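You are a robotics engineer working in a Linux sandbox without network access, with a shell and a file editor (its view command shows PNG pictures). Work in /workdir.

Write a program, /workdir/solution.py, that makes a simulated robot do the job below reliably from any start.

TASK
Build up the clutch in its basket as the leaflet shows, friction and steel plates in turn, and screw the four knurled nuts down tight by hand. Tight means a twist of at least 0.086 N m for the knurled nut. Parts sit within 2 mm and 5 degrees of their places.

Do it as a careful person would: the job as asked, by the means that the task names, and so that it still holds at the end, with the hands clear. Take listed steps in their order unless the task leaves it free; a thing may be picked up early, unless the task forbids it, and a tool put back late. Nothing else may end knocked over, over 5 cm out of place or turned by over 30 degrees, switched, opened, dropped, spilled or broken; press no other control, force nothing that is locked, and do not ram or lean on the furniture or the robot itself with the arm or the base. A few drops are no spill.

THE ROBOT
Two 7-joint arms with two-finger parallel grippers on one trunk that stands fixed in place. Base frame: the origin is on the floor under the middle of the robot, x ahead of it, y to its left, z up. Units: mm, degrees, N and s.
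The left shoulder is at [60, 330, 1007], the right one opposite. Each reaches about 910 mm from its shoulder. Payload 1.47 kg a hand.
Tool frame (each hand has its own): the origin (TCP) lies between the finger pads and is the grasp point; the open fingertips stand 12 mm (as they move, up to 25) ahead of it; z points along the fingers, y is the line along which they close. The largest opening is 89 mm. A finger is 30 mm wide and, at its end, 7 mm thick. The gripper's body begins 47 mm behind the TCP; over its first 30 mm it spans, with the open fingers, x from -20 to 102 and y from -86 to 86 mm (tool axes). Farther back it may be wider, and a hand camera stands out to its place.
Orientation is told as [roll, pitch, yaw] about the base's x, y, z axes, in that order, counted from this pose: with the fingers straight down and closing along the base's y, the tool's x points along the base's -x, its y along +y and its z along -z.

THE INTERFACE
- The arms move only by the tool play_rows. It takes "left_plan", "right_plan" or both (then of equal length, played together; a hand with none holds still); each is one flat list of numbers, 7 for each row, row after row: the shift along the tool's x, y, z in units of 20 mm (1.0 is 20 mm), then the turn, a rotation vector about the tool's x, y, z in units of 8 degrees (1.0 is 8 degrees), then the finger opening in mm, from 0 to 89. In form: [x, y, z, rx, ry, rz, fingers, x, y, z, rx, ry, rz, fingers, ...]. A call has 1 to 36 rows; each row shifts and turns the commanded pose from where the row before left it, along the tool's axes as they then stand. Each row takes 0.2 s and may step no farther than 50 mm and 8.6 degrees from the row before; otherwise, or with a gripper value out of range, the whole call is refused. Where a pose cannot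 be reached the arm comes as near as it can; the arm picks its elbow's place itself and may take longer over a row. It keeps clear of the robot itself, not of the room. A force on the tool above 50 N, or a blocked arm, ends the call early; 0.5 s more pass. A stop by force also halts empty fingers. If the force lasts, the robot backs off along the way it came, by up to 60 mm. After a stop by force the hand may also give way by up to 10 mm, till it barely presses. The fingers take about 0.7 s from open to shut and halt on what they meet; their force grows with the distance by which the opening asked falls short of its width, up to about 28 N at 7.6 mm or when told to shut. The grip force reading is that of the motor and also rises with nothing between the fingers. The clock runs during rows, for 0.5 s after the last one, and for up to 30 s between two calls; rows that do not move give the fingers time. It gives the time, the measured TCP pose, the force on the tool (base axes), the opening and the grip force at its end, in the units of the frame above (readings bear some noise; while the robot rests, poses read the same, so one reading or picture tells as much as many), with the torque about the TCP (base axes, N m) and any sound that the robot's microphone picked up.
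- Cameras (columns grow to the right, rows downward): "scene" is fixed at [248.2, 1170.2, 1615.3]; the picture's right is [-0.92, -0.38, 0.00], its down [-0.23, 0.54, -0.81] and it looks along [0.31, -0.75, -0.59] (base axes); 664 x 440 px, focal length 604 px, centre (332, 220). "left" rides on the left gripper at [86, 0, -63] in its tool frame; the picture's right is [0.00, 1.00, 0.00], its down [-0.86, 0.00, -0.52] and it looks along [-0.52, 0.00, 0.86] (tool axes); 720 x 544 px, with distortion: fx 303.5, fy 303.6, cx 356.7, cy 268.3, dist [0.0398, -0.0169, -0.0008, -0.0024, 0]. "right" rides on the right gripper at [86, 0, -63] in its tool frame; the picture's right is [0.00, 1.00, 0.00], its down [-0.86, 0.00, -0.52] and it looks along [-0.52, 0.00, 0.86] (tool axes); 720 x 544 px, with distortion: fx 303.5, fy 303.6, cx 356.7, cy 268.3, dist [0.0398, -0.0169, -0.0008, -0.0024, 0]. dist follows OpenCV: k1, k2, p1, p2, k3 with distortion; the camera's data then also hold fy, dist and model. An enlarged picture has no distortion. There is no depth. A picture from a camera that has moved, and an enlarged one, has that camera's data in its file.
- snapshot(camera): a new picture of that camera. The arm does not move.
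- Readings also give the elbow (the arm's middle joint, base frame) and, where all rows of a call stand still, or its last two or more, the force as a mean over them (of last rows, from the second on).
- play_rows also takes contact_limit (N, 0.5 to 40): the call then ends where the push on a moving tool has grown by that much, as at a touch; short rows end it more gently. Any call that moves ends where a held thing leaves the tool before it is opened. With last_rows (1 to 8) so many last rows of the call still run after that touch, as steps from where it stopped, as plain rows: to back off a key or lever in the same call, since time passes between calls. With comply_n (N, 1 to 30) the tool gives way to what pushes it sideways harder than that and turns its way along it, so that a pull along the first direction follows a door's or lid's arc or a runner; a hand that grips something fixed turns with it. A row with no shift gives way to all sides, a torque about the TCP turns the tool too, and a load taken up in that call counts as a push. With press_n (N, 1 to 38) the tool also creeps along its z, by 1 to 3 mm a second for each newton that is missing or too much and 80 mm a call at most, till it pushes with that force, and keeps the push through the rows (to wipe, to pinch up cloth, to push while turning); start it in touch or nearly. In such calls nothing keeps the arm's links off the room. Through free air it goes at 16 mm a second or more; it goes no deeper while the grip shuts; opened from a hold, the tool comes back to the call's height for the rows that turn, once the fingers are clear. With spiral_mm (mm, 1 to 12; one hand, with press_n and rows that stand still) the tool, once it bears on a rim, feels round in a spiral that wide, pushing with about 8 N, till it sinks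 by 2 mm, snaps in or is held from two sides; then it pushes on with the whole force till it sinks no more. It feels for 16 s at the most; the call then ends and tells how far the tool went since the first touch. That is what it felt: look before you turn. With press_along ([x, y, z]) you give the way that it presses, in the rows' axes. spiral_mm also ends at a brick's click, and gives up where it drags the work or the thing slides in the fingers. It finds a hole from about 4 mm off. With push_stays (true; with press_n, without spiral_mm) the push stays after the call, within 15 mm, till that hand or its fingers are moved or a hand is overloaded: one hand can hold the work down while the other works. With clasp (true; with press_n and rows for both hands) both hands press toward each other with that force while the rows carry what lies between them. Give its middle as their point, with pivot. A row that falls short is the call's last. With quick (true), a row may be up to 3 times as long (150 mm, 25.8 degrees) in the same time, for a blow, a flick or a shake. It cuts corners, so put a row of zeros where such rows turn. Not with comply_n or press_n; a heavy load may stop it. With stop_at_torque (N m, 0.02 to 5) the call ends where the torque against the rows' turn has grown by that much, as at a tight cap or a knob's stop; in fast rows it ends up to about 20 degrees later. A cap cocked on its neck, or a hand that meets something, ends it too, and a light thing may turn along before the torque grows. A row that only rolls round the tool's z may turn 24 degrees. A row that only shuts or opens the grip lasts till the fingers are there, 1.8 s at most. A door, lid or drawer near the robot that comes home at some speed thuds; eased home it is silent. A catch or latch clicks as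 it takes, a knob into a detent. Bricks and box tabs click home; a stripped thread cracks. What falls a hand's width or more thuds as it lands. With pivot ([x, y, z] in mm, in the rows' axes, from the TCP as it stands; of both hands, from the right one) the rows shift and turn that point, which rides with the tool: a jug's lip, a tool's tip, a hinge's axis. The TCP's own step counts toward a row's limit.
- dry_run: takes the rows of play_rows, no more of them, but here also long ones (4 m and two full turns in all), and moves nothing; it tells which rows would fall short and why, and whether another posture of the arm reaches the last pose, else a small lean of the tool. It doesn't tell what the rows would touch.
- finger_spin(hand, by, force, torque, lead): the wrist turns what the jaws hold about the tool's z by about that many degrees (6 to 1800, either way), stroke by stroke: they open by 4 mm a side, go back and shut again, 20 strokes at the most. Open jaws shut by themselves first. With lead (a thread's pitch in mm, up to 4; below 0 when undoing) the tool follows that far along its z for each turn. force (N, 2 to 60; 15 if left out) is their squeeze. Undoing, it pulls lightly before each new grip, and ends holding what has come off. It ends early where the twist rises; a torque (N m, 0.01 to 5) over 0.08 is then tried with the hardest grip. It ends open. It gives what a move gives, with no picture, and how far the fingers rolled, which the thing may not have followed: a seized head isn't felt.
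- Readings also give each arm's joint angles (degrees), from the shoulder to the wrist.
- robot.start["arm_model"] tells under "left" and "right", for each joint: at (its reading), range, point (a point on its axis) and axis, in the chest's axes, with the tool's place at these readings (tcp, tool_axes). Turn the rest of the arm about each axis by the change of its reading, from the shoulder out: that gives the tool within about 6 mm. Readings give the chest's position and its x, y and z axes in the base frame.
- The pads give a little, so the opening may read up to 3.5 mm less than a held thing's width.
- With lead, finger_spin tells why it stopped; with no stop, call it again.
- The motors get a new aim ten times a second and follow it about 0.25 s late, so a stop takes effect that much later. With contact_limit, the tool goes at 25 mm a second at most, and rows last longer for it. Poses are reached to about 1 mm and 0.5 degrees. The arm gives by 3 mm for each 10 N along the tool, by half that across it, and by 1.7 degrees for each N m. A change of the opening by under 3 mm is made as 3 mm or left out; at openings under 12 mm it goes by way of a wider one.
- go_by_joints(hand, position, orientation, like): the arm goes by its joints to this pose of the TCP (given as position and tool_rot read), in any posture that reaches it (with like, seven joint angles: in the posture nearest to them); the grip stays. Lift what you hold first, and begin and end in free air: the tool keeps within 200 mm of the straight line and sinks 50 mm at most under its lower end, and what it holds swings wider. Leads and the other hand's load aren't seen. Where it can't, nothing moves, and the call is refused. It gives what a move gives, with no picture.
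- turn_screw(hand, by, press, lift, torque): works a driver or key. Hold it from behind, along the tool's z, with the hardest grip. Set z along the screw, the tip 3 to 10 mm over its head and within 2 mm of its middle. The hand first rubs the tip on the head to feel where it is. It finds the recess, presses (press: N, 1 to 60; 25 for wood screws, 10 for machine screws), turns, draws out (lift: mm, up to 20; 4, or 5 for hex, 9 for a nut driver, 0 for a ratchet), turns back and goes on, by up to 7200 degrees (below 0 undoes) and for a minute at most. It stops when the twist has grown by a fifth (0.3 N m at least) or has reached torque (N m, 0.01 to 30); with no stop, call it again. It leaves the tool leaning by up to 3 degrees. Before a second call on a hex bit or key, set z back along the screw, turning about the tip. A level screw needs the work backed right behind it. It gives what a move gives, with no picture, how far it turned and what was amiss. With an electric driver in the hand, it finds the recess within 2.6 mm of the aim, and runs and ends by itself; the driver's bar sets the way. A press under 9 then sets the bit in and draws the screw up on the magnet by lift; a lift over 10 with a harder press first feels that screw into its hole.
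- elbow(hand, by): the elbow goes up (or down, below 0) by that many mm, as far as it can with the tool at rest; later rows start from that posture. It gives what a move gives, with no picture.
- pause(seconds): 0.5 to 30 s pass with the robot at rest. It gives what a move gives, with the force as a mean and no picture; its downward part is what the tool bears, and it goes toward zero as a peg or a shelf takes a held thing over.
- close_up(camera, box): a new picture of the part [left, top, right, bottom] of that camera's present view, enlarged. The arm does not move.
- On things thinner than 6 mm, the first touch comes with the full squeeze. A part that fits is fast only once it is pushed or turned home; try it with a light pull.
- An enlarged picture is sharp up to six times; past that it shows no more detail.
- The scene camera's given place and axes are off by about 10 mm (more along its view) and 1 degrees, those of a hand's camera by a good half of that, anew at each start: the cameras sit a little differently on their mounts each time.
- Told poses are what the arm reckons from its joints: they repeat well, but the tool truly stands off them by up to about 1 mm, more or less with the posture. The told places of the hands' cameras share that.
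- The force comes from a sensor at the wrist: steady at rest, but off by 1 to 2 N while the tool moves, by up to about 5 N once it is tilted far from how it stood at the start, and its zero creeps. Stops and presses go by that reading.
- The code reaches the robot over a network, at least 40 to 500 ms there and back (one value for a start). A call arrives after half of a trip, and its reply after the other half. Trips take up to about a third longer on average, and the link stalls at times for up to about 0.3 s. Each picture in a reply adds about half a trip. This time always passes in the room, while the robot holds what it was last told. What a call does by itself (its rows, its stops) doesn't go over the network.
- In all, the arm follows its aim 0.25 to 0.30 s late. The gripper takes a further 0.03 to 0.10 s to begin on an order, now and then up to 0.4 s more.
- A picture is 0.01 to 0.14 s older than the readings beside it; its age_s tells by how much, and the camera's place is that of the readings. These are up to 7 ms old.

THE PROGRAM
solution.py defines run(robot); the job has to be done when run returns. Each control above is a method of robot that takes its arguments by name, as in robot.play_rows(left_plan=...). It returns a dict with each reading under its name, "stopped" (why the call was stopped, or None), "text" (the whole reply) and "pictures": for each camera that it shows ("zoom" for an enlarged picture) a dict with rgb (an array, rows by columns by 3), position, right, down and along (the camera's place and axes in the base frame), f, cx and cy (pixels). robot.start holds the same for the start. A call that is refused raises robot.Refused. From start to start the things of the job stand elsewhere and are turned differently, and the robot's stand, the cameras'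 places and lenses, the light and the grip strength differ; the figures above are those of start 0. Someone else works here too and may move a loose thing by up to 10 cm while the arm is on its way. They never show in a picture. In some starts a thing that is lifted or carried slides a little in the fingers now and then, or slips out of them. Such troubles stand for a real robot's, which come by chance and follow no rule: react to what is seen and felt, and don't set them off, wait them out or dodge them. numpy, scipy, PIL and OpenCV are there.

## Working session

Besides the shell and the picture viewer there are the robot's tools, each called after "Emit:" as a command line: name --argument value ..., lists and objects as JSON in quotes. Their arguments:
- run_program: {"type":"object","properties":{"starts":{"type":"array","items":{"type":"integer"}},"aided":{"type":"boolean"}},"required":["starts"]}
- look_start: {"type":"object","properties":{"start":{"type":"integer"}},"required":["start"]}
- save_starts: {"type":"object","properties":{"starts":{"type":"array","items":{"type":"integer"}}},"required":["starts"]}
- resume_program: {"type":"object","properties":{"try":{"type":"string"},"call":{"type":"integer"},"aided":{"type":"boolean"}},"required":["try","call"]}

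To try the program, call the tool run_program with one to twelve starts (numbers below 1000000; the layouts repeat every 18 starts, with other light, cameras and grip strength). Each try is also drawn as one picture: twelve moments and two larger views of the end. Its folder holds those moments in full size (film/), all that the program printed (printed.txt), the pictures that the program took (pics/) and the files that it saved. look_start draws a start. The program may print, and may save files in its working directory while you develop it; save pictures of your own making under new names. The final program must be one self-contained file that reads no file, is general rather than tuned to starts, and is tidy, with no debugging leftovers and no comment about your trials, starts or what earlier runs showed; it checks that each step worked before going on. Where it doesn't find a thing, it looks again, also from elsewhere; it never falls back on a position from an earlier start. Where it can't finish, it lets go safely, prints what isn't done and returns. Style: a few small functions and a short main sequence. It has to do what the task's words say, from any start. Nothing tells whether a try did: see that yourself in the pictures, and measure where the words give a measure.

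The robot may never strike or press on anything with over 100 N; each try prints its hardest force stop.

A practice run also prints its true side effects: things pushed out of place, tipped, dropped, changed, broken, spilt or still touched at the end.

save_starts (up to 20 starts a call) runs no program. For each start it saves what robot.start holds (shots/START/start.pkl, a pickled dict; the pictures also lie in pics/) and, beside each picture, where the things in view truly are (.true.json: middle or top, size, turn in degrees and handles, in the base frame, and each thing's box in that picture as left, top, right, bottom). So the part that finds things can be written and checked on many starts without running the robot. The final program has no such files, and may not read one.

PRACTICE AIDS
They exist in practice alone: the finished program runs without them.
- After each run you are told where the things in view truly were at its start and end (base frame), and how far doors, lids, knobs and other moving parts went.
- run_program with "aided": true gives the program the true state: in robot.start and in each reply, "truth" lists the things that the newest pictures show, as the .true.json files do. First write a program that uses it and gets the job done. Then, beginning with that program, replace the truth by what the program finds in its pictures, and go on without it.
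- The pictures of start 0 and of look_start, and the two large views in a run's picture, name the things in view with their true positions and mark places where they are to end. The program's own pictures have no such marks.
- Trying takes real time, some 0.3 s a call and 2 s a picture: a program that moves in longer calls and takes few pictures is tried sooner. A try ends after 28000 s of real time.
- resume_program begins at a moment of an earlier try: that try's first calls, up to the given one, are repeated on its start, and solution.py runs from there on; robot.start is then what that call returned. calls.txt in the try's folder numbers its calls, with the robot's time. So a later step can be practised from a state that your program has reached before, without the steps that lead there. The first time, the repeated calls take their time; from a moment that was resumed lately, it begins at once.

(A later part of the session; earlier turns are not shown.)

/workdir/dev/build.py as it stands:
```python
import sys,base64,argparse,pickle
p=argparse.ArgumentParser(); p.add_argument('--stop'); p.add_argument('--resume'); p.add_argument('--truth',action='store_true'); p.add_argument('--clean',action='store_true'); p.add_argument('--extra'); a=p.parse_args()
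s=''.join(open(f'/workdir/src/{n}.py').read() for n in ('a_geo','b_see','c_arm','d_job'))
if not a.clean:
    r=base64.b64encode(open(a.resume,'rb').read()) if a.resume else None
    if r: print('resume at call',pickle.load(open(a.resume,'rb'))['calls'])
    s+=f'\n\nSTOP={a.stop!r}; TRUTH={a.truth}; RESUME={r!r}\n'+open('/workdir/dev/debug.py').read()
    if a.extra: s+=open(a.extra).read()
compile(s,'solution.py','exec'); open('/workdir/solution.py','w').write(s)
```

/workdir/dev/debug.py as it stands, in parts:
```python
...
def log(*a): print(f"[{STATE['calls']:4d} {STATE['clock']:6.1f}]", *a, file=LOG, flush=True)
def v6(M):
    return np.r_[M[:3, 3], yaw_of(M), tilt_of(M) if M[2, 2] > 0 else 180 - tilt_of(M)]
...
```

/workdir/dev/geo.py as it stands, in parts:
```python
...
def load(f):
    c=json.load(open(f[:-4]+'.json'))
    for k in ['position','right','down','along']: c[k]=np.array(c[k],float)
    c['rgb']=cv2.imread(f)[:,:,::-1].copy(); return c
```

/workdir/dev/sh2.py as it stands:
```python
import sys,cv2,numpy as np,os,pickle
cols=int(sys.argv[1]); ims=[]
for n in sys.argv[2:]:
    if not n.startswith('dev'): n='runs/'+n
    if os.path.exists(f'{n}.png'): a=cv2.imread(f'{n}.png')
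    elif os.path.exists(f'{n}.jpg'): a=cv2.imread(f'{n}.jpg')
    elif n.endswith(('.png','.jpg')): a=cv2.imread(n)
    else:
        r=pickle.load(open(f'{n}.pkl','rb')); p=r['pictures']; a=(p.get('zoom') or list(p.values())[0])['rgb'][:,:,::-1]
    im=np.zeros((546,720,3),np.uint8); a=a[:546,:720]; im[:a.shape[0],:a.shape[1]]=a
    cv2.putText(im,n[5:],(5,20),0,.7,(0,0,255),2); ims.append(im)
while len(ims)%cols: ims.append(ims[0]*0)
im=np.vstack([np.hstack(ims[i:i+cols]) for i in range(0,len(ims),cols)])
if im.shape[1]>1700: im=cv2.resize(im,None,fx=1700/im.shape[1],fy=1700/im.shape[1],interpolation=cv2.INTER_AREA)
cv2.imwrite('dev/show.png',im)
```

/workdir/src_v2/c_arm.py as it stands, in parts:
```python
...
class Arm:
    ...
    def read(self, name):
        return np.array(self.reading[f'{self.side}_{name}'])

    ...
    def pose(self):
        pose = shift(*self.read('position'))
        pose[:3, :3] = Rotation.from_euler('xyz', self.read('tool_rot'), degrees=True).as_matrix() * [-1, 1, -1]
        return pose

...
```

View /workdir/start0/pics/000_scene.png

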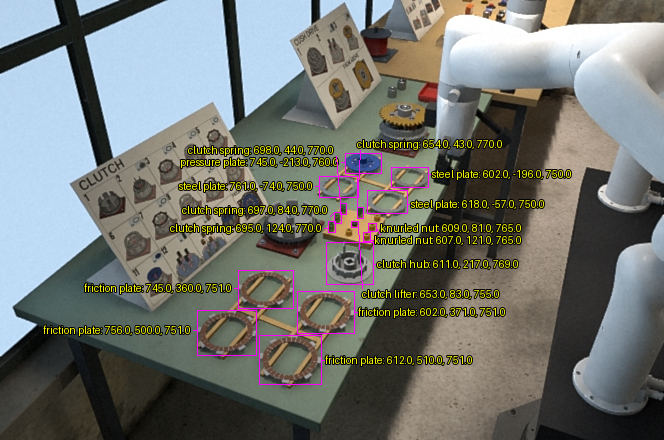

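```bash
cd /workdir; sed -n 228,275p runs/029_start13/log.txt | cut -c1-220; python3 dev/sh2.py 3 029_start13/v085 029_start13/v086 029_start13/v090 029_start13/v091 029_start13/v092 029_start13/v093
```

```text
[ 372  560.6]    l jaws [21.0] -> 20.7 [760.3  182.6  849.5  -11.8   16.81] err [-0.16  0.46 -0.15] F [-0.2  0.   0.5] w 20.7 0.0
[ 375  563.8]   spot v83 spring [array([768.34, 181.67, 802.75,   0.  ,   0.  ]), array([768.02, 181.41, 802.53,   0.  ,   0.  ])] off [ 0.31  1.21 -0.58] [0.53, 0.44]
[ 376  563.8]   TRUTH [('clutch spr', [767.0, 179.0, 816.0], 0)]
[ 376  563.8] == spring 3 real 803
[ 378  565.9]   spot v84 stud [array([803.57, 180.4 , 833.83,  -0.  ,   0.  ]), array([803.57, 180.4 , 833.83,  -0.  ,   0.  ])] off [-0.02 -0.06  0.  ] [0.78, 0.78, 0.24]
[ 380  569.0]   spot v85 spring [] off  [0.0]
[ 382  571.0]   spot v86 spring [array([637.78,  89.78, 758.08,   0.  ,   0.  ])] off [-1.02  0.68 -0.  ] [0.7, 0.21]
[ 383  573.4]    l settle [1.0] -> None [631.3  90.9 834.2 -11.5  15.8] err [ 0.06 -0.07  0.25] F [0.6 0.  0.6] w 23.7 0.0
[ 384  576.0]    l lower [34.1] -> -0.1 [631.5  91.4 799.8 -11.6  15.8] err [ 0.23  0.43 -0.06] F [0.4 0.  0.3] w 23.7 0.1
[ 386  578.6]    l jaws [0.0] -> 0.0 [631.6  91.4 796.3 -11.4  16.1] err [ 0.4   0.31 -0.21] F [ 0.6 -0.4  0.3] w 0.0 22.8
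[ 386  578.6] !! TROUBLE the fingers did not close on the spring
[ 387  580.1]    l jaws [20.5] -> 20.0 [631.5  91.4 796.3 -11.4  16.1] err [ 0.3   0.31 -0.21] F [ 0.1 -0.4  0.4] w 20.0 0.0
[ 390  584.2]   spot v87 spring [] off  [0.5, 0.12]
[ 392  586.6]   spot v88 spring [] off  [0.48, 0.16]
[ 394  589.6]   spot v89 spring [] off  [0.47, 0.24]
[ 396  592.5]   spot v90 spring [] off  [0.0]
[ 398  594.3]   spot v91 spring [] off  [0.0]
[ 400  596.3]   spot v92 spring [array([637.52,  50.23, 758.08,   0.  ,   0.  ])] off [-0.37  3.25 -0.  ] [0.7, 0.3]
[ 401  598.8]    l settle [1.0] -> None [631.4  51.4 833.1 -11.4  16. ] err [ 0.17 -0.06 -0.19] F [0.2 0.2 0.1] w 22.8 0.1
[ 402  601.3]    l lower [34.1] -> 0.3 [631.4  51.4 799.5 -11.4  16. ] err [ 0.18 -0.02  0.33] F [0.5 0.2 0.4] w 22.8 0.1
[ 404  603.7]    l jaws [0.0] -> 14.5 [631.2  51.2 796.4 -11.4  16. ] err [ 0.22 -0.37 -0.1 ] F [ 0.2 -0.2  0.6] w 14.5 28.4
[ 409  609.1]   in_hand v93 spring [802.85 180.54 851.14  -0.1    0.69] moved(tool) [-0.13  0.37  0.84  0.69  0.  ] [0.5, 0.26, 0.67] w 14.5 truth [803.0, 179.0, 864.0] yaw -90.0 tilt 0
[ 410  611.1]    l settle [0.5] -> None [796.5 181.7 878.5 -11.6  16.4] err [-0.1   0.01  0.22] F [0.4 0.2 0.4] w 14.5 27.7
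[ 412  611.1]   in_hand v94 spring [803.21 180.46 839.33  -0.11   0.47] moved(tool) [ 0.04 -0.    0.07  0.24  0.  ] [0.63, 0.55, 0.46] w 14.5 truth [803.0, 179.0, 852.0] yaw -90.0 tilt 0
[ 413  614.0]    l lower [28.8, 3.0] -> 0.1 [796.7 182.1 849.6 -11.6  16.4] err [0.12 0.42 0.11] F [0.4 0.  0.6] w 14.5 28.0
[ 414  615.7]    l jaws [21.0] -> 20.7 [796.6 182.1 849.6 -11.6  16.4] err [0.02 0.42 0.11] F [0.3 0.5 0.7] w 20.7 0.1
[ 417  619.2]   spot v95 spring [array([803.6 , 181.8 , 805.96,   0.  ,   0.  ]), array([803.42, 181.47, 804.77,  -0.  ,   0.  ])] off [0.03 1.4  2.63] [0.57, 0.51]
[ 418  619.2]   TRUTH [('clutch spr', [803.0, 179.0, 816.0], 0)]
[ 418  619.2] == spring 4 real 888
[ 420  621.5]   spot v96 stud [array([768.31, 145.3 , 833.83,  -0.  ,   0.  ])] off [-0.52  0.79  0.  ] [0.81, 0.22, 0.2]
[ 422  624.1]   spot v97 spring [] off  [0.02]
[ 425  629.9]   spot v98 basket []
[ 425  629.9]   spot v98 hub []
[ 425  629.9]   spot v98 friction plate []
[ 425  629.9]   spot v98 steel plate []
[ 425  629.9]   spot v98 pressure plate []
[ 425  629.9]   spot v98 spring []
[ 425  629.9]   spot v98 nut [[550, 47, 758]]
[ 425  629.9]   spot v98 lifter [[511, 0, 742], [511, -338, 742], [638, -311, 742], [750, -377, 742]]
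[ 428  639.1]   spot v99 basket []
[ 428  639.1]   spot v99 hub []
[ 428  639.1]   spot v99 friction plate []
[ 428  639.1]   spot v99 steel plate []
[ 428  639.1]   spot v99 pressure plate []
[ 428  639.1]   spot v99 spring []
[ 428  639.1]   spot v99 nut []
[ 428  639.1]   spot v99 lifter [[743, 237, 742], [747, 211, 742], [827, 239, 742], [778, 225, 742]]
[ 430  647.2]   spot v100 basket []
```

View /workdir/dev/show.png

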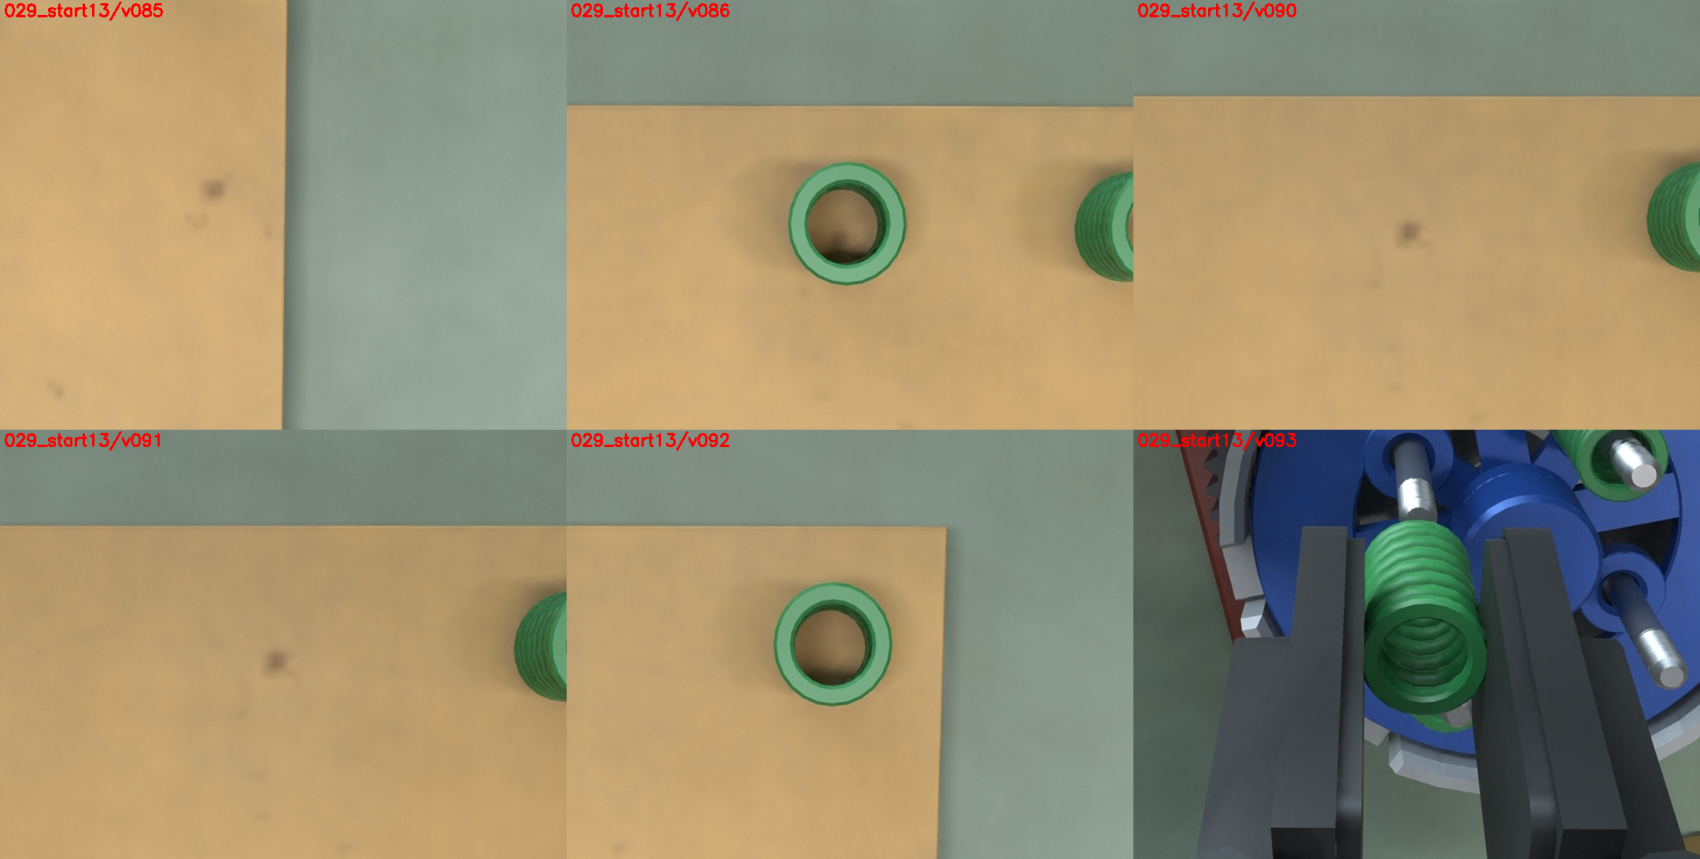

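```bash
cd /workdir; sed -n 275,300p runs/029_start13/log.txt | cut -c1-200; grep -n 'spot v[0-9]* \(spring\|nut\) \[\[' runs/029_start22/log.txt | head -12| cut -c1-200;  grep -n 'spot v[0-9]* \(nut\) \[\[' runs/029_start2[67]/log.txt | cut -c1-200; python3 dev/sh2.py 2 029_start13/v100 029_start22/v093 029_start26/v108 029_start27/v108
```

```text
[ 430  647.2]   spot v100 basket []
[ 430  647.2]   spot v100 hub []
[ 430  647.2]   spot v100 friction plate []
[ 430  647.2]   spot v100 steel plate []
[ 430  647.2]   spot v100 pressure plate []
[ 430  647.2]   spot v100 spring [[586, 76, 758], [783, 190, 758]]
[ 430  647.2]   spot v100 nut [[552, 48, 758], [550, 128, 758], [551, 89, 758], [594, 128, 758]]
[ 430  647.2]   spot v100 lifter [[789, 195, 742], [740, 225, 742], [823, 105, 742], [740, 101, 742], [830, 195, 742]]
[ 432  654.8]   spot v101 spring [array([584.1 ,  77.47, 758.08,   0.  ,   0.  ])] off [-1.53  1.   -0.  ] [0.66, 0.29]
[ 433  657.2]    l settle [1.0] -> None [577.3  79.4 833.2 -14.7  16.1] err [-0.13  0.08 -0.15] F [-0.3  0.3  0.2] w 22.3 0.2
[ 434  659.8]    l lower [34.1] -> 0.4 [577.7  79.7 799.7 -14.7  16.1] err [0.25 0.35 0.38] F [ 0.2 -0.1  0.4] w 22.3 0.0
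[ 436  662.2]    l jaws [0.0] -> 14.5 [578.   79.5 796.7 -14.7  16.1] err [0.41 0.28 0.14] F [0.1 0.  0.9] w 14.5 27.6
[ 441  667.4]   in_hand v102 spring [768.51 146.53 849.71  -0.1    1.03] moved(tool) [-0.62 -0.48  2.09  1.03  0.  ] [0.59, 0.24, 0.55] w 14.5 truth [768.0, 144.0, 864.0] yaw -92.0 tilt 1
[ 443  671.1]    l settle [0.5] -> None [763.2  146.8  879.9  -14.5   15.31] err [ 0.18 -0.08  0.08] F [0.  0.4 0.5] w 14.5 27.5
[ 445  671.1]   in_hand v103 spring [768.8  144.98 839.05   0.04   1.26] moved(tool) [ 0.05  0.   -0.02  1.36  0.  ] [0.48, 0.4, 0.51] w 14.5 truth [769.0, 143.0, 853.0] yaw -92.0 tilt 1
[ 446  674.3]    l lower [30.4, 3.0] -> -0.7 [763.2  147.2  848.7  -14.5   15.21] err [ 0.19  0.35 -0.75] F [0.2 0.  0.2] w 14.5 27.8
[ 447  675.8]    l jaws [21.0] -> 20.7 [763.3  147.1  849.   -14.5   15.21] err [ 0.29  0.25 -0.45] F [ 0.3 -0.3  0.3] w 20.7 0.0
[ 450  679.3]   spot v104 spring [array([768.99, 145.69, 802.78,   0.  ,   0.  ]), array([768.6 , 145.49, 804.17,  -0.  ,   0.  ])] off [ 0.69  0.39 -0.55] [0.57, 0.45]
[ 451  679.3]   TRUTH [('clutch spr', [768.0, 143.0, 816.0], 0)]
[ 451  679.3] == nut 1 real 965
[ 453  681.4]   spot v105 stud [array([803.89, 144.99, 833.83,  -0.  ,   0.  ]), array([803.89, 144.99, 833.83,  -0.  ,   0.  ])] off [-0.29 -0.11  0.  ] [0.82, 0.77, 0.23]
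[ 455  684.5]   spot v106 nut [array([549.04, 130.09, 758.08,   0.  ,   0.  ]), array([549.66, 129.39, 758.08,   0.  ,   0.  ])] off [-1.37  1.79 -0.  ] [0.58, 0.5]
[ 456  687.4]    l settle [1.0] -> None [542.4 126.1 834.4  28.5  17.7] err [-0.02 -0.17  0.25] F [ 0.1 -0.5  0.3] w 23.7 0.1
[ 457  690.3]    l lower [43.0] -> -0.0 [541.9 126.2 791.1  28.5  17.7] err [-0.51 -0.03  0.02] F [0.1 0.  0.5] w 23.7 0.1
[ 459  693.0]    l jaws [0.0] -> 16.1 [542.9 126.3 787.4  28.4  18.3] err [ 0.47 -0.16 -0.36] F [ 0.1 -0.5  0. ] w 16.1 27.4
[ 464  698.5]   in_hand v107 nut [804.27 144.73 850.14   0.33   0.4 ] moved(tool) [-0.35  0.31  1.53  0.57  0.  ] [0.34, 0.26, 0.59] w 16.1 truth [804.0, 144.0, 858.0] yaw -180.0 tilt 0
25:[  39   64.3]   spot v17 spring [[643, 39, 758], [600, 37, 758], [647, 25, 758]]
26:[  39   64.3]   spot v17 nut [[556, 36, 758]]
41:[  44   84.6]   spot v19 spring [[644, 39, 758], [643, 79, 758], [600, 37, 758], [642, 119, 758], [627, 205, 758]]
42:[  44   84.6]   spot v19 nut [[556, 37, 758], [555, 76, 758], [598, 118, 758], [554, 116, 758]]
261:[ 421  696.2]   spot v96 nut [[555, 36, 758]]
276:[ 426  714.6]   spot v98 spring [[593, 64, 758], [823, 189, 758], [780, 188, 758], [822, 147, 758]]
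277:[ 426  714.6]   spot v98 nut [[597, 117, 758], [553, 116, 758], [555, 36, 758], [554, 76, 758]]
302:[ 461  769.6]   spot v108 nut [[555, 36, 758]]
317:[ 466  789.3]   spot v110 spring [[781, 148, 758], [782, 187, 758], [822, 147, 758], [822, 189, 758]]
318:[ 466  789.3]   spot v110 nut [[555, 37, 758], [554, 76, 758], [553, 116, 758], [598, 117, 758]]
330:[ 477  810.5]   spot v115 nut [[555, 36, 758]]
345:[ 482  829.4]   spot v117 spring [[782, 187, 758], [781, 147, 758], [822, 147, 758], [822, 188, 758], [811, 184, 758], [810, 143, 758]]
runs/029_start26/log.txt:26:[  39   55.5]   spot v17 nut [[575, 35, 758]]
runs/029_start26/log.txt:42:[  44   74.5]   spot v19 nut [[578, 117, 758], [622, 116, 758], [577, 77, 758], [576, 37, 758]]
runs/029_start26/log.txt:398:[ 659 1196.0]   spot v109 nut [[643, 87, 758]]
runs/029_start27/log.txt:26:[  39   56.3]   spot v17 nut [[570, 47, 758], [699, -360, 758], [685, -358, 758]]
runs/029_start27/log.txt:42:[  44   76.0]   spot v19 nut [[572, 49, 758], [572, 89, 758], [572, 129, 758], [616, 129, 758]]
runs/029_start27/log.txt:406:[ 680 1251.6]   spot v110 nut [[665, 100, 758]]
```

```bash
cd /workdir; sed -n 404,425p runs/029_start27/log.txt | cut -c1-220; python3 dev/sh2.py 2 029_start27/v110 029_start27/v111 029_start27/v112 029_start27/v113; cat runs/029_start27/printed.txt
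```

```text
[ 680 1251.6]   spot v110 pressure plate []
[ 680 1251.6]   spot v110 spring [[781, 147, 758], [810, 184, 758]]
[ 680 1251.6]   spot v110 nut [[665, 100, 758]]
[ 680 1251.6]   spot v110 lifter [[820, 145, 742], [779, 185, 742], [788, 148, 742], [822, 101, 742], [741, 222, 742], [739, 97, 742]]
[ 682 1258.7]   spot v111 nut [array([665.45,  99.7 , 757.87,   0.  ,   0.  ]), array([665.44,  99.72, 757.87,   0.  ,   0.  ])] off [-0.   -0.09 -0.  ] [0.52, 0.45]
[ 683 1261.5]    l settle [1.0] -> None [663.   97.8 831.8  27.4   8. ] err [ 0.23 -0.13 -0.08] F [-0.3  0.  -0.2] w 24.4 0.0
[ 684 1264.4]    l lower [40.5] -> 0.4 [662.2  97.9 791.8  27.4   8. ] err [-0.58 -0.09  0.41] F [-0.1  0.  -0.4] w 24.4 0.1
[ 686 1266.8]    l jaws [0.0] -> 16.0 [662.5  98.  788.5  27.4   8. ] err [ 0.04 -0.16 -0.04] F [-0.4  0.1 -0.2] w 16.0 28.0
[ 691 1271.2]   in_hand v112 nut [767.44 142.39 852.4    0.     0.11] moved(tool) [-0.05  0.1  -0.04  0.11  0.  ] [0.47, 0.23, 0.43] w 16.0 truth [802.0, 142.0, 834.0] yaw 178.0 tilt 0
[ 695 1277.6]    l settle [0.5] -> None [764.1 141.2 867.5  27.4   8. ] err [-0.2   0.08 -0.27] F [-0.4  0.  -0.5] w 16.0 28.5
[ 697 1277.6]   in_hand v113 nut [766.97 142.75 836.74   0.     0.31] moved(tool) [-0.1   0.    0.15  0.22  0.  ] [0.65, 0.29, 0.66] w 16.0 truth [802.0, 142.0, 834.0] yaw 178.0 tilt 0
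[ 698 1279.3]    STOP stopped in row 3 (left hand): the force on the tool changed by as much as was asked; the commanded pose now lies on the row's line, as far along as th
[ 698 1279.3]    l lower [11.0, 3.0] -> 6.0 [764.6 141.2 862.8  27.4   8. ] err [0.29 0.07 0.16] F [-0.5  0.1  0.2] w 16.0 28.4
[ 699 1282.2]    spin 8 85 [767.31 142.72 838.25] -0.002 F [-2.  -1.8 -0.3] w 16.0 err [ 0.04 -0.37  0.11]
[ 700 1288.8]    spin [767.57 142.59 838.02] 0.008 F [-2.6 -0.4 -0.2] w 16.0 err [-0.28 -0.14  0.07]
[ 701 1295.5]    spin [767.57 142.59 837.78] -0.005 F [-1.4 -0.8 -0.6] w 16.0 err [ 0.13 -0.32 -0.33]
[ 702 1302.1]    spin [767.57 142.59 837.55] 0.03 F [-3.6  0.1 -0.2] w 15.7 err [ 0.03 -0.01 -0.13]
[ 703 1308.8]    spin [767.57 142.59 837.31] -0.005 F [-2.7  0.8 -0.4] w 15.7 err [ 0.1  -0.36  0.18]
[ 704 1315.5]    spin [767.57 142.59 837.07] 0.028 F [-3.3  0.2 -0.6] w 16.0 err [ 0.04 -0.41 -0.33]
[ 705 1322.1]    spin [767.57 142.59 836.84] 0.028 F [-2.2 -2.   0.1] w 16.0 err [-0.06 -0.71  0.47]
[ 706 1328.8]    spin [767.57 142.59 836.6 ] 0.002 F [ 1.1 -2.3 -0.6] w 16.0 err [ 0.   -0.56 -0.32]
[ 707 1335.6]    spin [767.57 142.59 836.37] 0.007 F [-1.9 -1.8 -0.4] w 15.7 err [ 0.24 -0.41  0.67]
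Trying again: the left arm was stopped on its way.
```

View /workdir/dev/show.png

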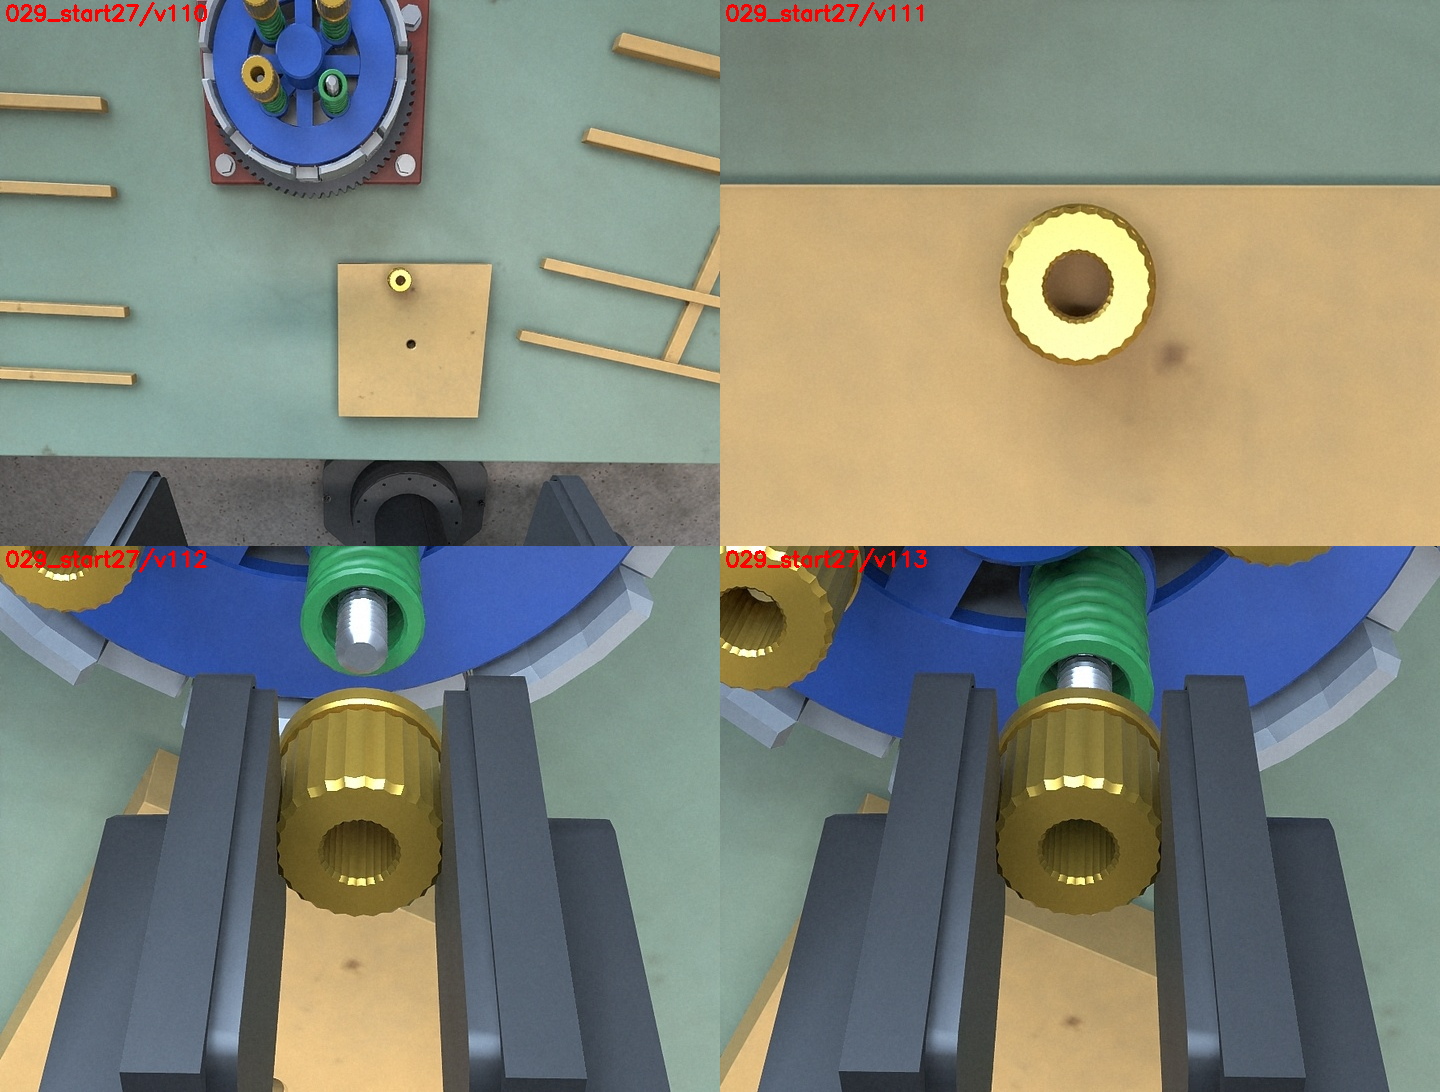

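```bash
cd /workdir; grep -n 'spot v1[789] \(spring\|nut\|lifter\)' runs/029_start14/log.txt | cut -c1-200; sed -n 160,200p runs/029_start14/log.txt | cut -c1-220; grep -n 'spot v[0-9]* \(spring\|nut\) \[array' runs/029_start14/log.txt | cut -c1-120; ls runs/029_start14/film; python3 dev/sh2.py 2 029_start14/d060 029_start14/v019 029_start14/v063 029_start14/v067
```

```text
25:[  39   58.8]   spot v17 spring [[632, 37, 758], [588, 35, 758], [636, 23, 758]]
26:[  39   58.8]   spot v17 nut [[545, 34, 758]]
27:[  39   58.8]   spot v17 lifter [[635, -315, 742], [735, -315, 742]]
33:[  42   68.9]   spot v18 spring []
34:[  42   68.9]   spot v18 nut []
35:[  42   68.9]   spot v18 lifter [[582, 371, 742], [628, 212, 742], [633, 322, 742], [582, 362, 742], [624, 323, 742], [590, 347, 742], [666, 381, 742], [762, 326, 742], [823, 232, 742], [799, 488, 
41:[  44   78.2]   spot v19 spring [[631, 79, 758], [632, 39, 758], [589, 37, 758], [629, 119, 758]]
42:[  44   78.2]   spot v19 nut [[543, 76, 758], [544, 36, 758], [542, 117, 758], [586, 118, 758]]
43:[  44   78.2]   spot v19 lifter [[587, 77, 742], [741, 221, 742], [741, 96, 742], [820, 98, 742], [794, 164, 742], [634, 210, 742]]
[ 250  398.1]    l jaws [57.0] -> 57.3 [782.7  157.6  821.4   20.9   10.21] err [-0.22 -0.03 -0.29] F [0.4 0.2 0.5] w 57.3 0.0
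[ 253  402.1]   spot v59 friction plate [array([784.18, 158.51, 795.93,   0.23,   0.2 ]), array([784.18, 158.51, 795.93,   0.23,   0.2 ])] off [-0.13  0.24  1.04] [0.87, 0.87]
[ 254  402.1]   TRUTH [('friction p', [785.0, 160.0, 797.0], 0)]
[ 254  402.1] == the lifter real 570
[ 256  405.2]   spot v60 lifter [array([586.61,  76.49, 742.42,   0.  ,   0.  ]), array([586.61,  76.49, 742.42,   0.  ,   0.  ])] off [-0.12 -0.77 -0.  ] [0.86, 0.84]
[ 257  408.4]    l settle [1.0] -> None [576.7  86.1 832.1 -44.9   8.1] err [-0.06 -0.06 -0.04] F [0.4 0.2 0.2] w 24.3 0.1
[ 258  411.4]    l lower [43.1] -> -0.1 [576.2  86.2 788.9 -44.9   8.1] err [-0.49  0.03 -0.11] F [0.7 0.2 0.5] w 24.3 0.0
[ 260  413.8]    l jaws [0.0] -> 0.0 [577.6  86.1 789.9 -45.4   8.3] err [ 0.69 -0.13  3.81] F [0.2 1.1 4.9] w 0.0 18.6
[ 260  413.8] !! TROUBLE the fingers did not close on the lifter
[ 261  416.1]    l jaws [22.0] -> 22.1 [577.6  86.1 790.1 -45.4   8.3] err [ 0.69 -0.13  4.01] F [ 0.7  0.3 -0.1] w 22.1 0.1
[ 264  420.6]   spot v61 lifter [] off  [0.28, 0.22]
[ 266  423.1]   spot v62 lifter [] off  [0.33, 0.2]
[ 268  426.1]   spot v63 lifter [array([786.12, 157.32, 781.6 ,  -0.2 ,   0.  ])] off [ 1.82 -0.94  0.11] [0.36, 0.17]
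[ 269  426.1]   TRUTH []
[ 269  426.1] == the pressure plate real 598
[ 272  432.0]   spot v64 pressure plate [array([ 762.94, -204.18,  750.04,   18.04,    0.  ]), array([ 762.94, -204.18,  750.04,   18.04,    0.  ])] off [-0.5  -0.35  0.76] [0.9, 0.9]
[ 273  434.6]    r settle [1.0] -> None [ 759.2 -204.5  831.4   -0.     8. ] err [-0.15 -0.14  0.07] F [-0.8  0.   0.3] w 39.7 0.0
[ 274  437.5]    r lower [41.1] -> -0.3 [ 759.  -204.3  790.     0.     8. ] err [-0.37  0.02 -0.23] F [-1.  0.  0.] w 39.7 0.1
[ 276  440.1]    r jaws [0.0] -> 25.0 [ 759.1 -204.5  787.6    0.     8. ] err [-0.49 -0.29  0.37] F [-0.7 -0.3  0.6] w 25.0 24.9
[ 281  445.8]   in_hand v65 pressure plate [601.54 -84.37 851.84  29.75   0.33] moved(tool) [ 0.46  0.32  0.66  0.37 -0.28] [0.63, 0.62, 0.64, 0.63, 0.63, 0.64] w 25.0 truth [601.0, -83.0, 862.0] yaw -60.0 tilt 0
[ 285  453.0]    r settle [0.5] -> None [597.1 -84.7 807.2  12.4   7.6] err [0.1  0.19 0.14] F [-0.8  0.2 -1. ] w 25.0 24.2
[ 287  453.0]   in_hand v66 pressure plate [601.02 -83.7  768.97  30.29   0.16] moved(tool) [-0.08  0.    0.04  0.22  0.1 ] [0.62, 0.62, 0.62, 0.62, 0.62, 0.62] w 25.0 truth [601.0, -82.0, 780.0] yaw -60.0 tilt 0
[ 288  455.6]    r lower [20.0, 3.0] -> 0.4 [597.3 -85.3 787.5  12.4   7.6] err [ 0.34 -0.36  0.43] F [-0.8  0.2 -0.6] w 25.0 25.2
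[ 289  457.1]    r jaws [31.0] -> 30.7 [597.3 -85.4 787.5  12.4   7.6] err [ 0.34 -0.46  0.43] F [-0.9  0.1  0.2] w 30.7 0.0
[ 293  465.4]   spot v67 pressure plate [array([600.13, -83.68, 750.14,  30.05,   0.  ]), array([600.13, -83.68, 750.14,  30.06,   0.  ])] off [-0.39  0.84  1.48] [0.92, 0.92]
[ 294  468.2]    l settle [1.0] -> None [586.4 -80.  831.4 -15.    7.9] err [ 0.03  0.   -0.09] F [0.4 0.8 0.6] w 35.8 0.0
[ 295  471.1]    l lower [42.9] -> 0.1 [586.7 -80.3 788.7 -15.    7.9] err [ 0.31 -0.29  0.12] F [0.7 0.6 0.4] w 35.8 0.1
[ 297  473.8]    l jaws [0.0] -> 25.0 [586.8 -80.5 786.4 -15.    8. ] err [ 0.51 -0.52  0.66] F [0.9 0.5 1.4] w 25.0 25.1
[ 302  479.9]   in_hand v68 pressure plate [784.73 157.9  851.74  -0.23   0.67] moved(tool) [ 0.53  0.38  0.56  0.77 -0.08] [0.63, 0.64, 0.63, 0.64, 0.64, 0.64] w 25.0 truth [785.0, 159.0, 862.0] yaw -90.0 tilt 0
[ 303  482.2]    l settle [0.5] -> None [774.8 168.1 875.6 -45.2   7.5] err [0.08 0.   0.07] F [ 0.3  0.6 -0.6] w 25.0 24.5
[ 305  482.2]   in_hand v69 pressure plate [784.29 158.35 838.03   0.21   0.3 ] moved(tool) [-0.46 -0.    0.65  0.28  0.47] [0.66, 0.62, 0.63, 0.63, 0.62, 0.62] w 25.0 truth [785.0, 159.0, 849.0] yaw -90.0 tilt 0
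[ 306  485.8]    l lower [42.5] -> 3.0 [775.2 168.1 836.  -45.2   7.6] err [ 0.5  -0.03  2.93] F [-0.1  0.5  3.1] w 25.0 24.7
[ 307  487.3]    l jaws [29.0] -> 28.8 [775.  168.3 833.7 -45.1   7.4] err [0.3  0.17 0.63] F [0.5 0.6 0.5] w 28.8 0.0
[ 310  491.2]   spot v70 pressure plate [array([784.58, 157.02, 798.97,  -0.16,   0.28]), array([784.58, 157.01, 798.97,  -0.16,   0.27])] off [ 0.28 -1.24  0.97] [0.88, 0.87]
[ 311  491.2]   TRUTH [('pressure p', [785.0, 158.0, 810.0], 0)]
[ 311  491.2] == spring 1 real 679
[ 313  493.4]   spot v71 stud [array([801.98, 140.47, 833.5 ,  -0.  ,   0.  ]), array([801.98, 140.47, 833.5 ,  -0.  ,   0.  ])] off [ 0.06 -0.05  0.  ] [0.9, 0.9]
[ 315  496.4]   spot v72 spring [array([587.86,  35.52, 758.12,   0.  ,   0.  ]), array([587.88,  35.47, 758.12,   0.  ,   0.  ])] off [-0.49  0.16 -0.  ] [0.76, 0.72]
[ 316  498.8]    l settle [1.0] -> None [581.   37.  833.6 -14.   16. ] err [-0.13 -0.09 -0.03] F [0.7 0.4 0.3] w 22.7 0.0
[ 317  501.4]    l lower [34.1] -> 0.0 [581.3  37.4 799.6 -14.   16. ] err [0.17 0.35 0.09] F [0.5 0.8 0.6] w 22.7 0.0
[ 319  503.8]    l jaws [0.0] -> 14.7 [581.2  37.2 796.4 -14.5  16. ] err [-0.19  0.01 -0.16] F [0.7 0.7 0.7] w 14.7 24.9
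197:[ 315  496.4]   spot v72 spring [array([587.86,  35.52, 758.12,   0.  ,   0.  ]), array([587.88,  35.47, 758.12,   0
206:[ 332  519.1]   spot v75 spring [array([802.7 , 139.91, 805.21,  -0.  ,   0.  ]), array([802.33, 140.02, 805.27,  -0
210:[ 337  523.8]   spot v77 spring [array([629.17, 117.41, 758.12,   0.  ,   0.  ]), array([629.16, 117.41, 758.12,   0
219:[ 354  546.5]   spot v80 spring [array([766.99, 175.06, 805.39,  -0.  ,   0.  ]), array([767.1 , 175.  , 805.15,  -0
223:[ 359  551.4]   spot v82 spring [array([630.35,  77.64, 758.12,   0.  ,   0.  ]), array([630.36,  77.61, 758.12,   0
232:[ 378  577.2]   spot v85 spring [array([801.63, 175.72, 804.77,  -0.  ,   0.  ]), array([801.63, 175.73, 804.78,  -0
236:[ 383  582.1]   spot v87 spring [array([631.78,  37.25, 758.12,   0.  ,   0.  ]), array([631.76,  37.29, 758.12,   0
245:[ 400  604.7]   spot v90 spring [array([767.04, 139.91, 805.44,  -0.  ,   0.  ]), array([766.93, 139.98, 804.81,  -0
250:[ 407  611.9]   spot v93 nut [array([542.65,  75.09, 758.12,   0.  ,   0.  ]), array([542.58,  75.07, 758.12,   0.  
296:[ 508  853.4]   spot v97 nut [array([585.23, 116.43, 758.12,   0.  ,   0.  ]), array([584.98, 116.26, 758.12,   0.  
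341:[ 626 1116.5]   spot v101 nut [array([544.06,  33.81, 758.12,   0.  ,   0.  ]), array([543.88,  34.2 , 758.12,   0. 
409:[ 722 1366.6]   spot v109 nut [array([540.95, 114.59, 758.12,  -0.  ,   0.  ]), array([541.2 , 114.86, 758.12,   0. 
454:[ 821 1601.9]   spot v112 nut [array([801.84, 140.19, 826.  ,   0.  ,   0.  ]), array([801.71, 140.1 , 826.  ,  -0. 
463:[ 843 1636.0]   spot v113 nut [array([767.54, 176.56, 826.  ,  -0.  ,   0.  ])] off [0.85 0.55 0.  ] [0.59, 0.3]
470:[ 858 1660.0]   spot v114 nut [array([803.03, 175.55, 826.  ,  -0.  ,   0.  ]), array([802.37, 175.87, 826.  ,  -0. 
477:[ 873 1685.1]   spot v115 nut [array([766.42, 141.36, 826.  ,   0.  ,   0.  ])] off [-0.15  0.71  0.  ] [0.52, 0.35]
00_0s.png
01_48s.png
02_104s.png
03_163s.png
04_264s.png
05_408s.png
06_564s.png
07_743s.png
08_917s.png
09_1133s.png
10_1401s.png
11_1712s.png
```

View /workdir/dev/show.png

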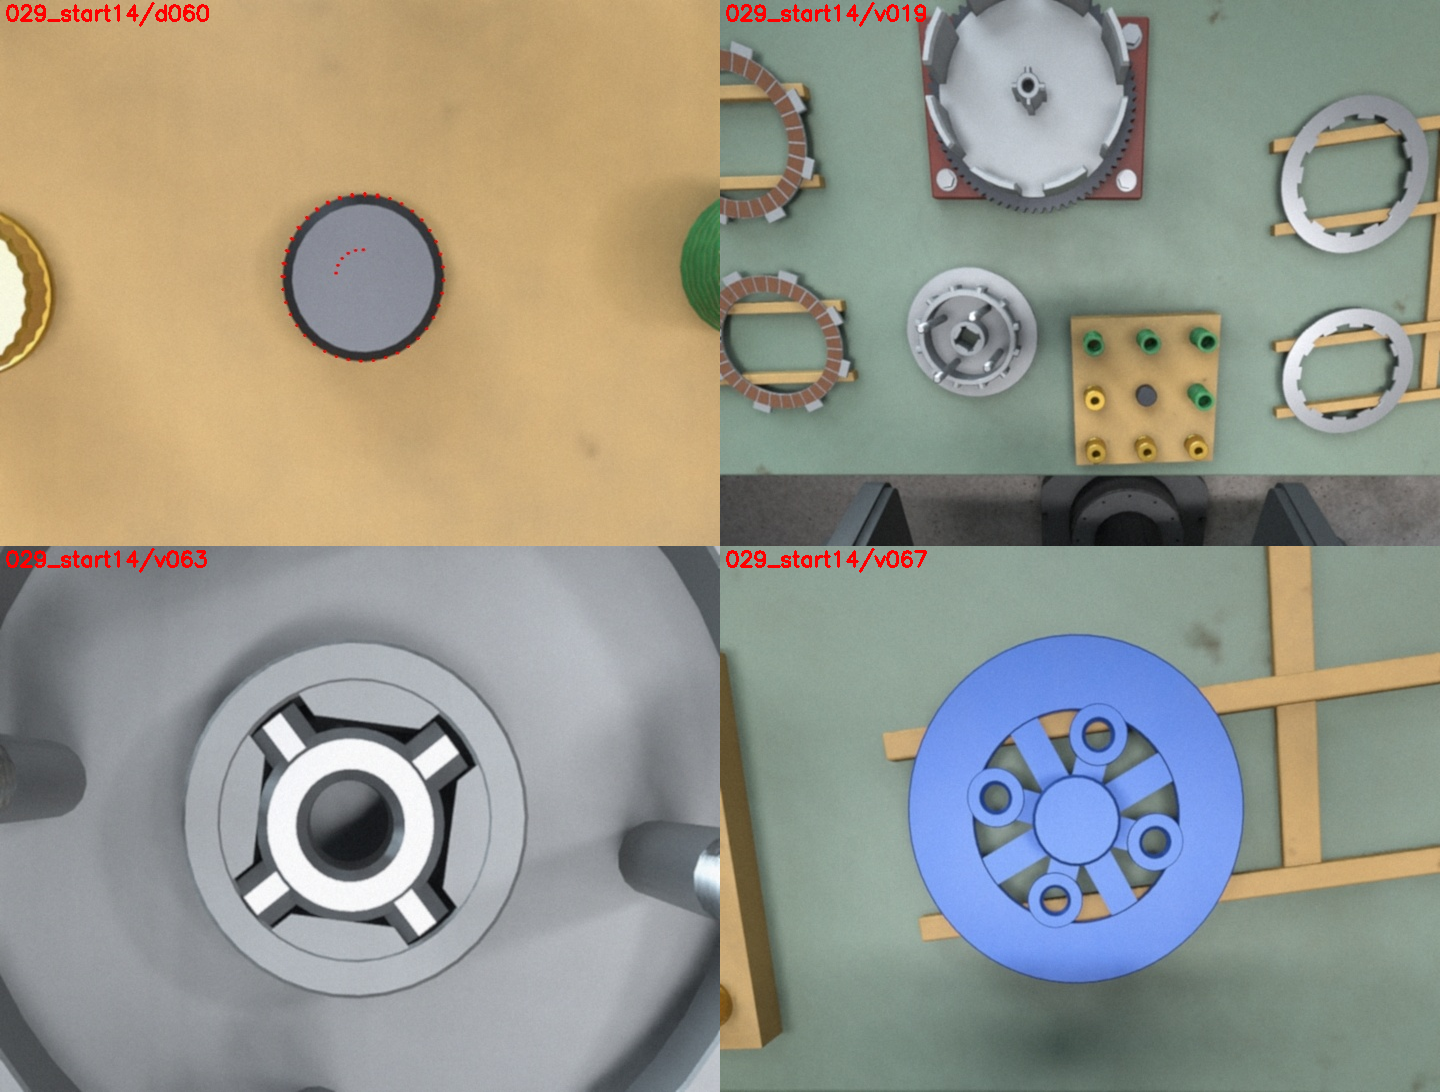

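```bash
cd /workdir; sed -n 255,264p runs/029_start14/calls.txt | cut -c1-400; python3 dev/sh2.py 1 029_start14/film/05_408s; grep -h 'l jaws \[0.0\] -> 1[56].[0-9] \[5[0-9][0-9]\.. *[0-9.]* *78[56]' runs/029*/log.txt | cut -c1-150 | head -30
```

```text
255 405.2 s play_rows
256 405.4 s close_up
257 408.4 s play_rows
258 411.4 s play_rows
259 412.3 s play_rows
260 413.8 s play_rows
261 416.1 s play_rows
262 417.7 s play_rows
263 420.6 s play_rows
264 420.8 s close_up
[ 272  422.2]    l jaws [0.0] -> 16.1 [583.6  99.5 786.6 -44.1   7.9] err [0.13 0.08 0.55] F [ 0.3 -0.3  0.5] w 16.1 27.8
[ 257  367.1]    l jaws [0.0] -> 16.0 [599.2  89.4 785.7 -45.1   8. ] err [0.61 0.45 0.34] F [ 0.5 -0.4  0. ] w 16.0 27.4
[ 425  707.2]    l jaws [0.0] -> 15.9 [584.  112.1 786.4  28.1  17.7] err [-0.04 -0.21 -0.63] F [ 1.4 -0.1  0.2] w 15.9 27.6
[ 252  357.4]    l jaws [0.0] -> 16.0 [597.   79.  785.2 -45.1   7.9] err [ 0.33 -0.43 -0.32] F [-0.2  0.1 -0.3] w 16.0 28.0
[ 264  462.1]    l jaws [0.0] -> 16.1 [588.8  86.2 785.9 -45.    7.9] err [ 0.24 -0.27  0.01] F [-0.1  0.2  0. ] w 16.1 27.6
```

```bash
cd /workdir; cat dev/x2.py | head -30; cat > dev/x4.py <<'EOF'
_play = Arm.play
def play(s, steps, **o):
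    r = _play(s, steps, **o)
    log('      play', len(steps), v6(s.pose), 'err', s.pose[:3, 3] - s.aim[:3, 3], 'J', s.read('joint angles'), 'elbow', s.read('elbow'), 'F', s.read('force'), 'M', s.read('moment'))
    log(s.reading['text'].split('clock')[0][:400])
    return r
Arm.play = play
EOF
python3 dev/build.py --truth --extra dev/x4.py --resume runs/029_start14/state_the_lifter.pkl --stop "the pressure plate"; python3 - <<'EOF'
import pickle,glob
f=sorted(glob.glob('/workdir/shots/*/start.pkl'))[0]
d=pickle.load(open(f,'rb')); print(f); print([j['range'] for j in d['arm_model']['left']['joints']] if 'joints' in d['arm_model']['left'] else d['arm_model']['left'])
EOF
```

```text
def steps(work):
    restore(work)
    def test(work):
        seat = raised(work.hub, 4.4 + 13)
        for i in range(2):
            rub_down(work, seat); log(STATE['robot'].pause(seconds=.5)['text'][:300])
            check_seated(work, STEEL, seat, 1.6)
    yield 'test', test, ()
_play = Arm.play
def play(s, steps, **o):
    r = _play(s, steps, **o)
    if 'press_n' in o: log('press', v6(s.pose), s.read('force'), 'tip', lowest_tip(s.pose, 83), s.reading['text'][:400])
    return r
Arm.play = play
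resume at call 254
/workdir/shots/0/start.pkl
{'at': [71.39, -19.44, -41.64, 122.13, -13.46, 73.04, -144.61], 'range': [[-175.0, 175.0], [-116.0, 118.0], [-175.0, 175.0], [-3.0, 181.0], [-175.0, 175.0], [-95.0, 178.0], [-175.0, 175.0]], 'point': [[60.0, 330.0, 0.0], [60.0, 330.0, 0.0], [28.9, 422.4, 276.3], [73.7, 398.5, 289.4], [369.2, 210.7, 261.8], [369.2, 210.7, 261.8], [431.3, 166.8, 164.9]], 'axis': [[0.0, 0.0, -1.0], [0.9477, 0.3192, 0.0], [0.1062, -0.3153, -0.943], [0.5083, 0.8323, -0.2211], [-0.7802, 0.5538, 0.291], [0.5792, 0.8152, 0.0017], [-0.0016, -0.0009, 1.0]], 'slides': [False, False, False, False, False, False, False], 'tcp': [431.6, 166.9, 15.1], 'tool_axes': [[-1.0, 0.0001, -0.0016], [0.0001, 1.0, 0.0009], [0.0016, 0.0009, -1.0]]}
```

Emit:
resume_program --try "029_start14" --call 254 --aided true

```text
start 14: the program ran to its end; ended at 433 s after 20 calls; force stops 0; side effects: none; picture: runs/030_start14/film.png
truly, at the start (base frame, mm): clutch hub middle [631.0, 213.0, 769.0], turned -77.0 degrees; friction plate middle [624.0, 365.0, 751.0], turned -66.0 degrees; steel plate middle [602.0, -83.0, 750.0], turned -75.0 degrees; friction plate middle [620.0, 505.0, 751.0], turned -66.0 degrees; steel plate middle [621.0, -222.0, 750.0], turned -61.0 degrees; friction plate middle [768.0, 369.0, 751.0], turned -66.0 degrees; steel plate middle [744.0, -63.0, 750.0], turned -47.0 degrees; friction plate middle [764.0, 509.0, 751.0], turned -66.0 degrees; pressure plate middle [764.0, -202.0, 760.0], turned -72.0 degrees; clutch lifter middle [587.0, 78.0, 755.0], turned -88.0 degrees; clutch spring middle [589.0, 38.0, 770.0], turned -88.0 degrees; clutch spring middle [630.0, 119.0, 770.0], turned -88.0 degrees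; clutch spring middle [631.0, 79.0, 770.0], turned -88.0 degrees; clutch spring middle [633.0, 39.0, 770.0], turned -88.0 degrees; knurled nut middle [542.0, 116.0, 765.0], turned -178.0 degrees; knurled nut middle [543.0, 76.0, 765.0], turned -178.0 degrees
truly, at the end (base frame, mm): clutch hub middle [785.0, 159.0, 805.0], turned -90.0 degrees; friction plate middle [785.0, 159.0, 782.0], turned -45.0 degrees; steel plate middle [785.0, 159.0, 789.0], turned -60.0 degrees; friction plate middle [785.0, 159.0, 792.0], turned -45.0 degrees; steel plate middle [785.0, 159.0, 795.0], turned -62.0 degrees; friction plate middle [785.0, 160.0, 797.0], turned -45.0 degrees; pressure plate middle [764.0, -202.0, 760.0], turned -72.0 degrees; clutch lifter middle [785.0, 160.0, 795.0], turned -81.0 degrees; clutch spring middle [588.0, 38.0, 770.0], turned -88.0 degrees; clutch spring middle [629.0, 119.0, 770.0], turned -88.0 degrees; clutch spring middle [631.0, 79.0, 770.0], turned -88.0 degrees; clutch spring middle [632.0, 39.0, 770.0], turned -88.0 degrees; knurled nut middle [541.0, 116.0, 765.0], turned -178.0 degrees; knurled nut middle [543.0, 76.0, 765.0], turned -178.0 degrees; knurled nut middle [544.0, 36.0, 765.0], turned -178.0 degrees; knurled nut middle [585.0, 117.0, 765.0], turned -178.0 degrees
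stopped before the pressure plate
```

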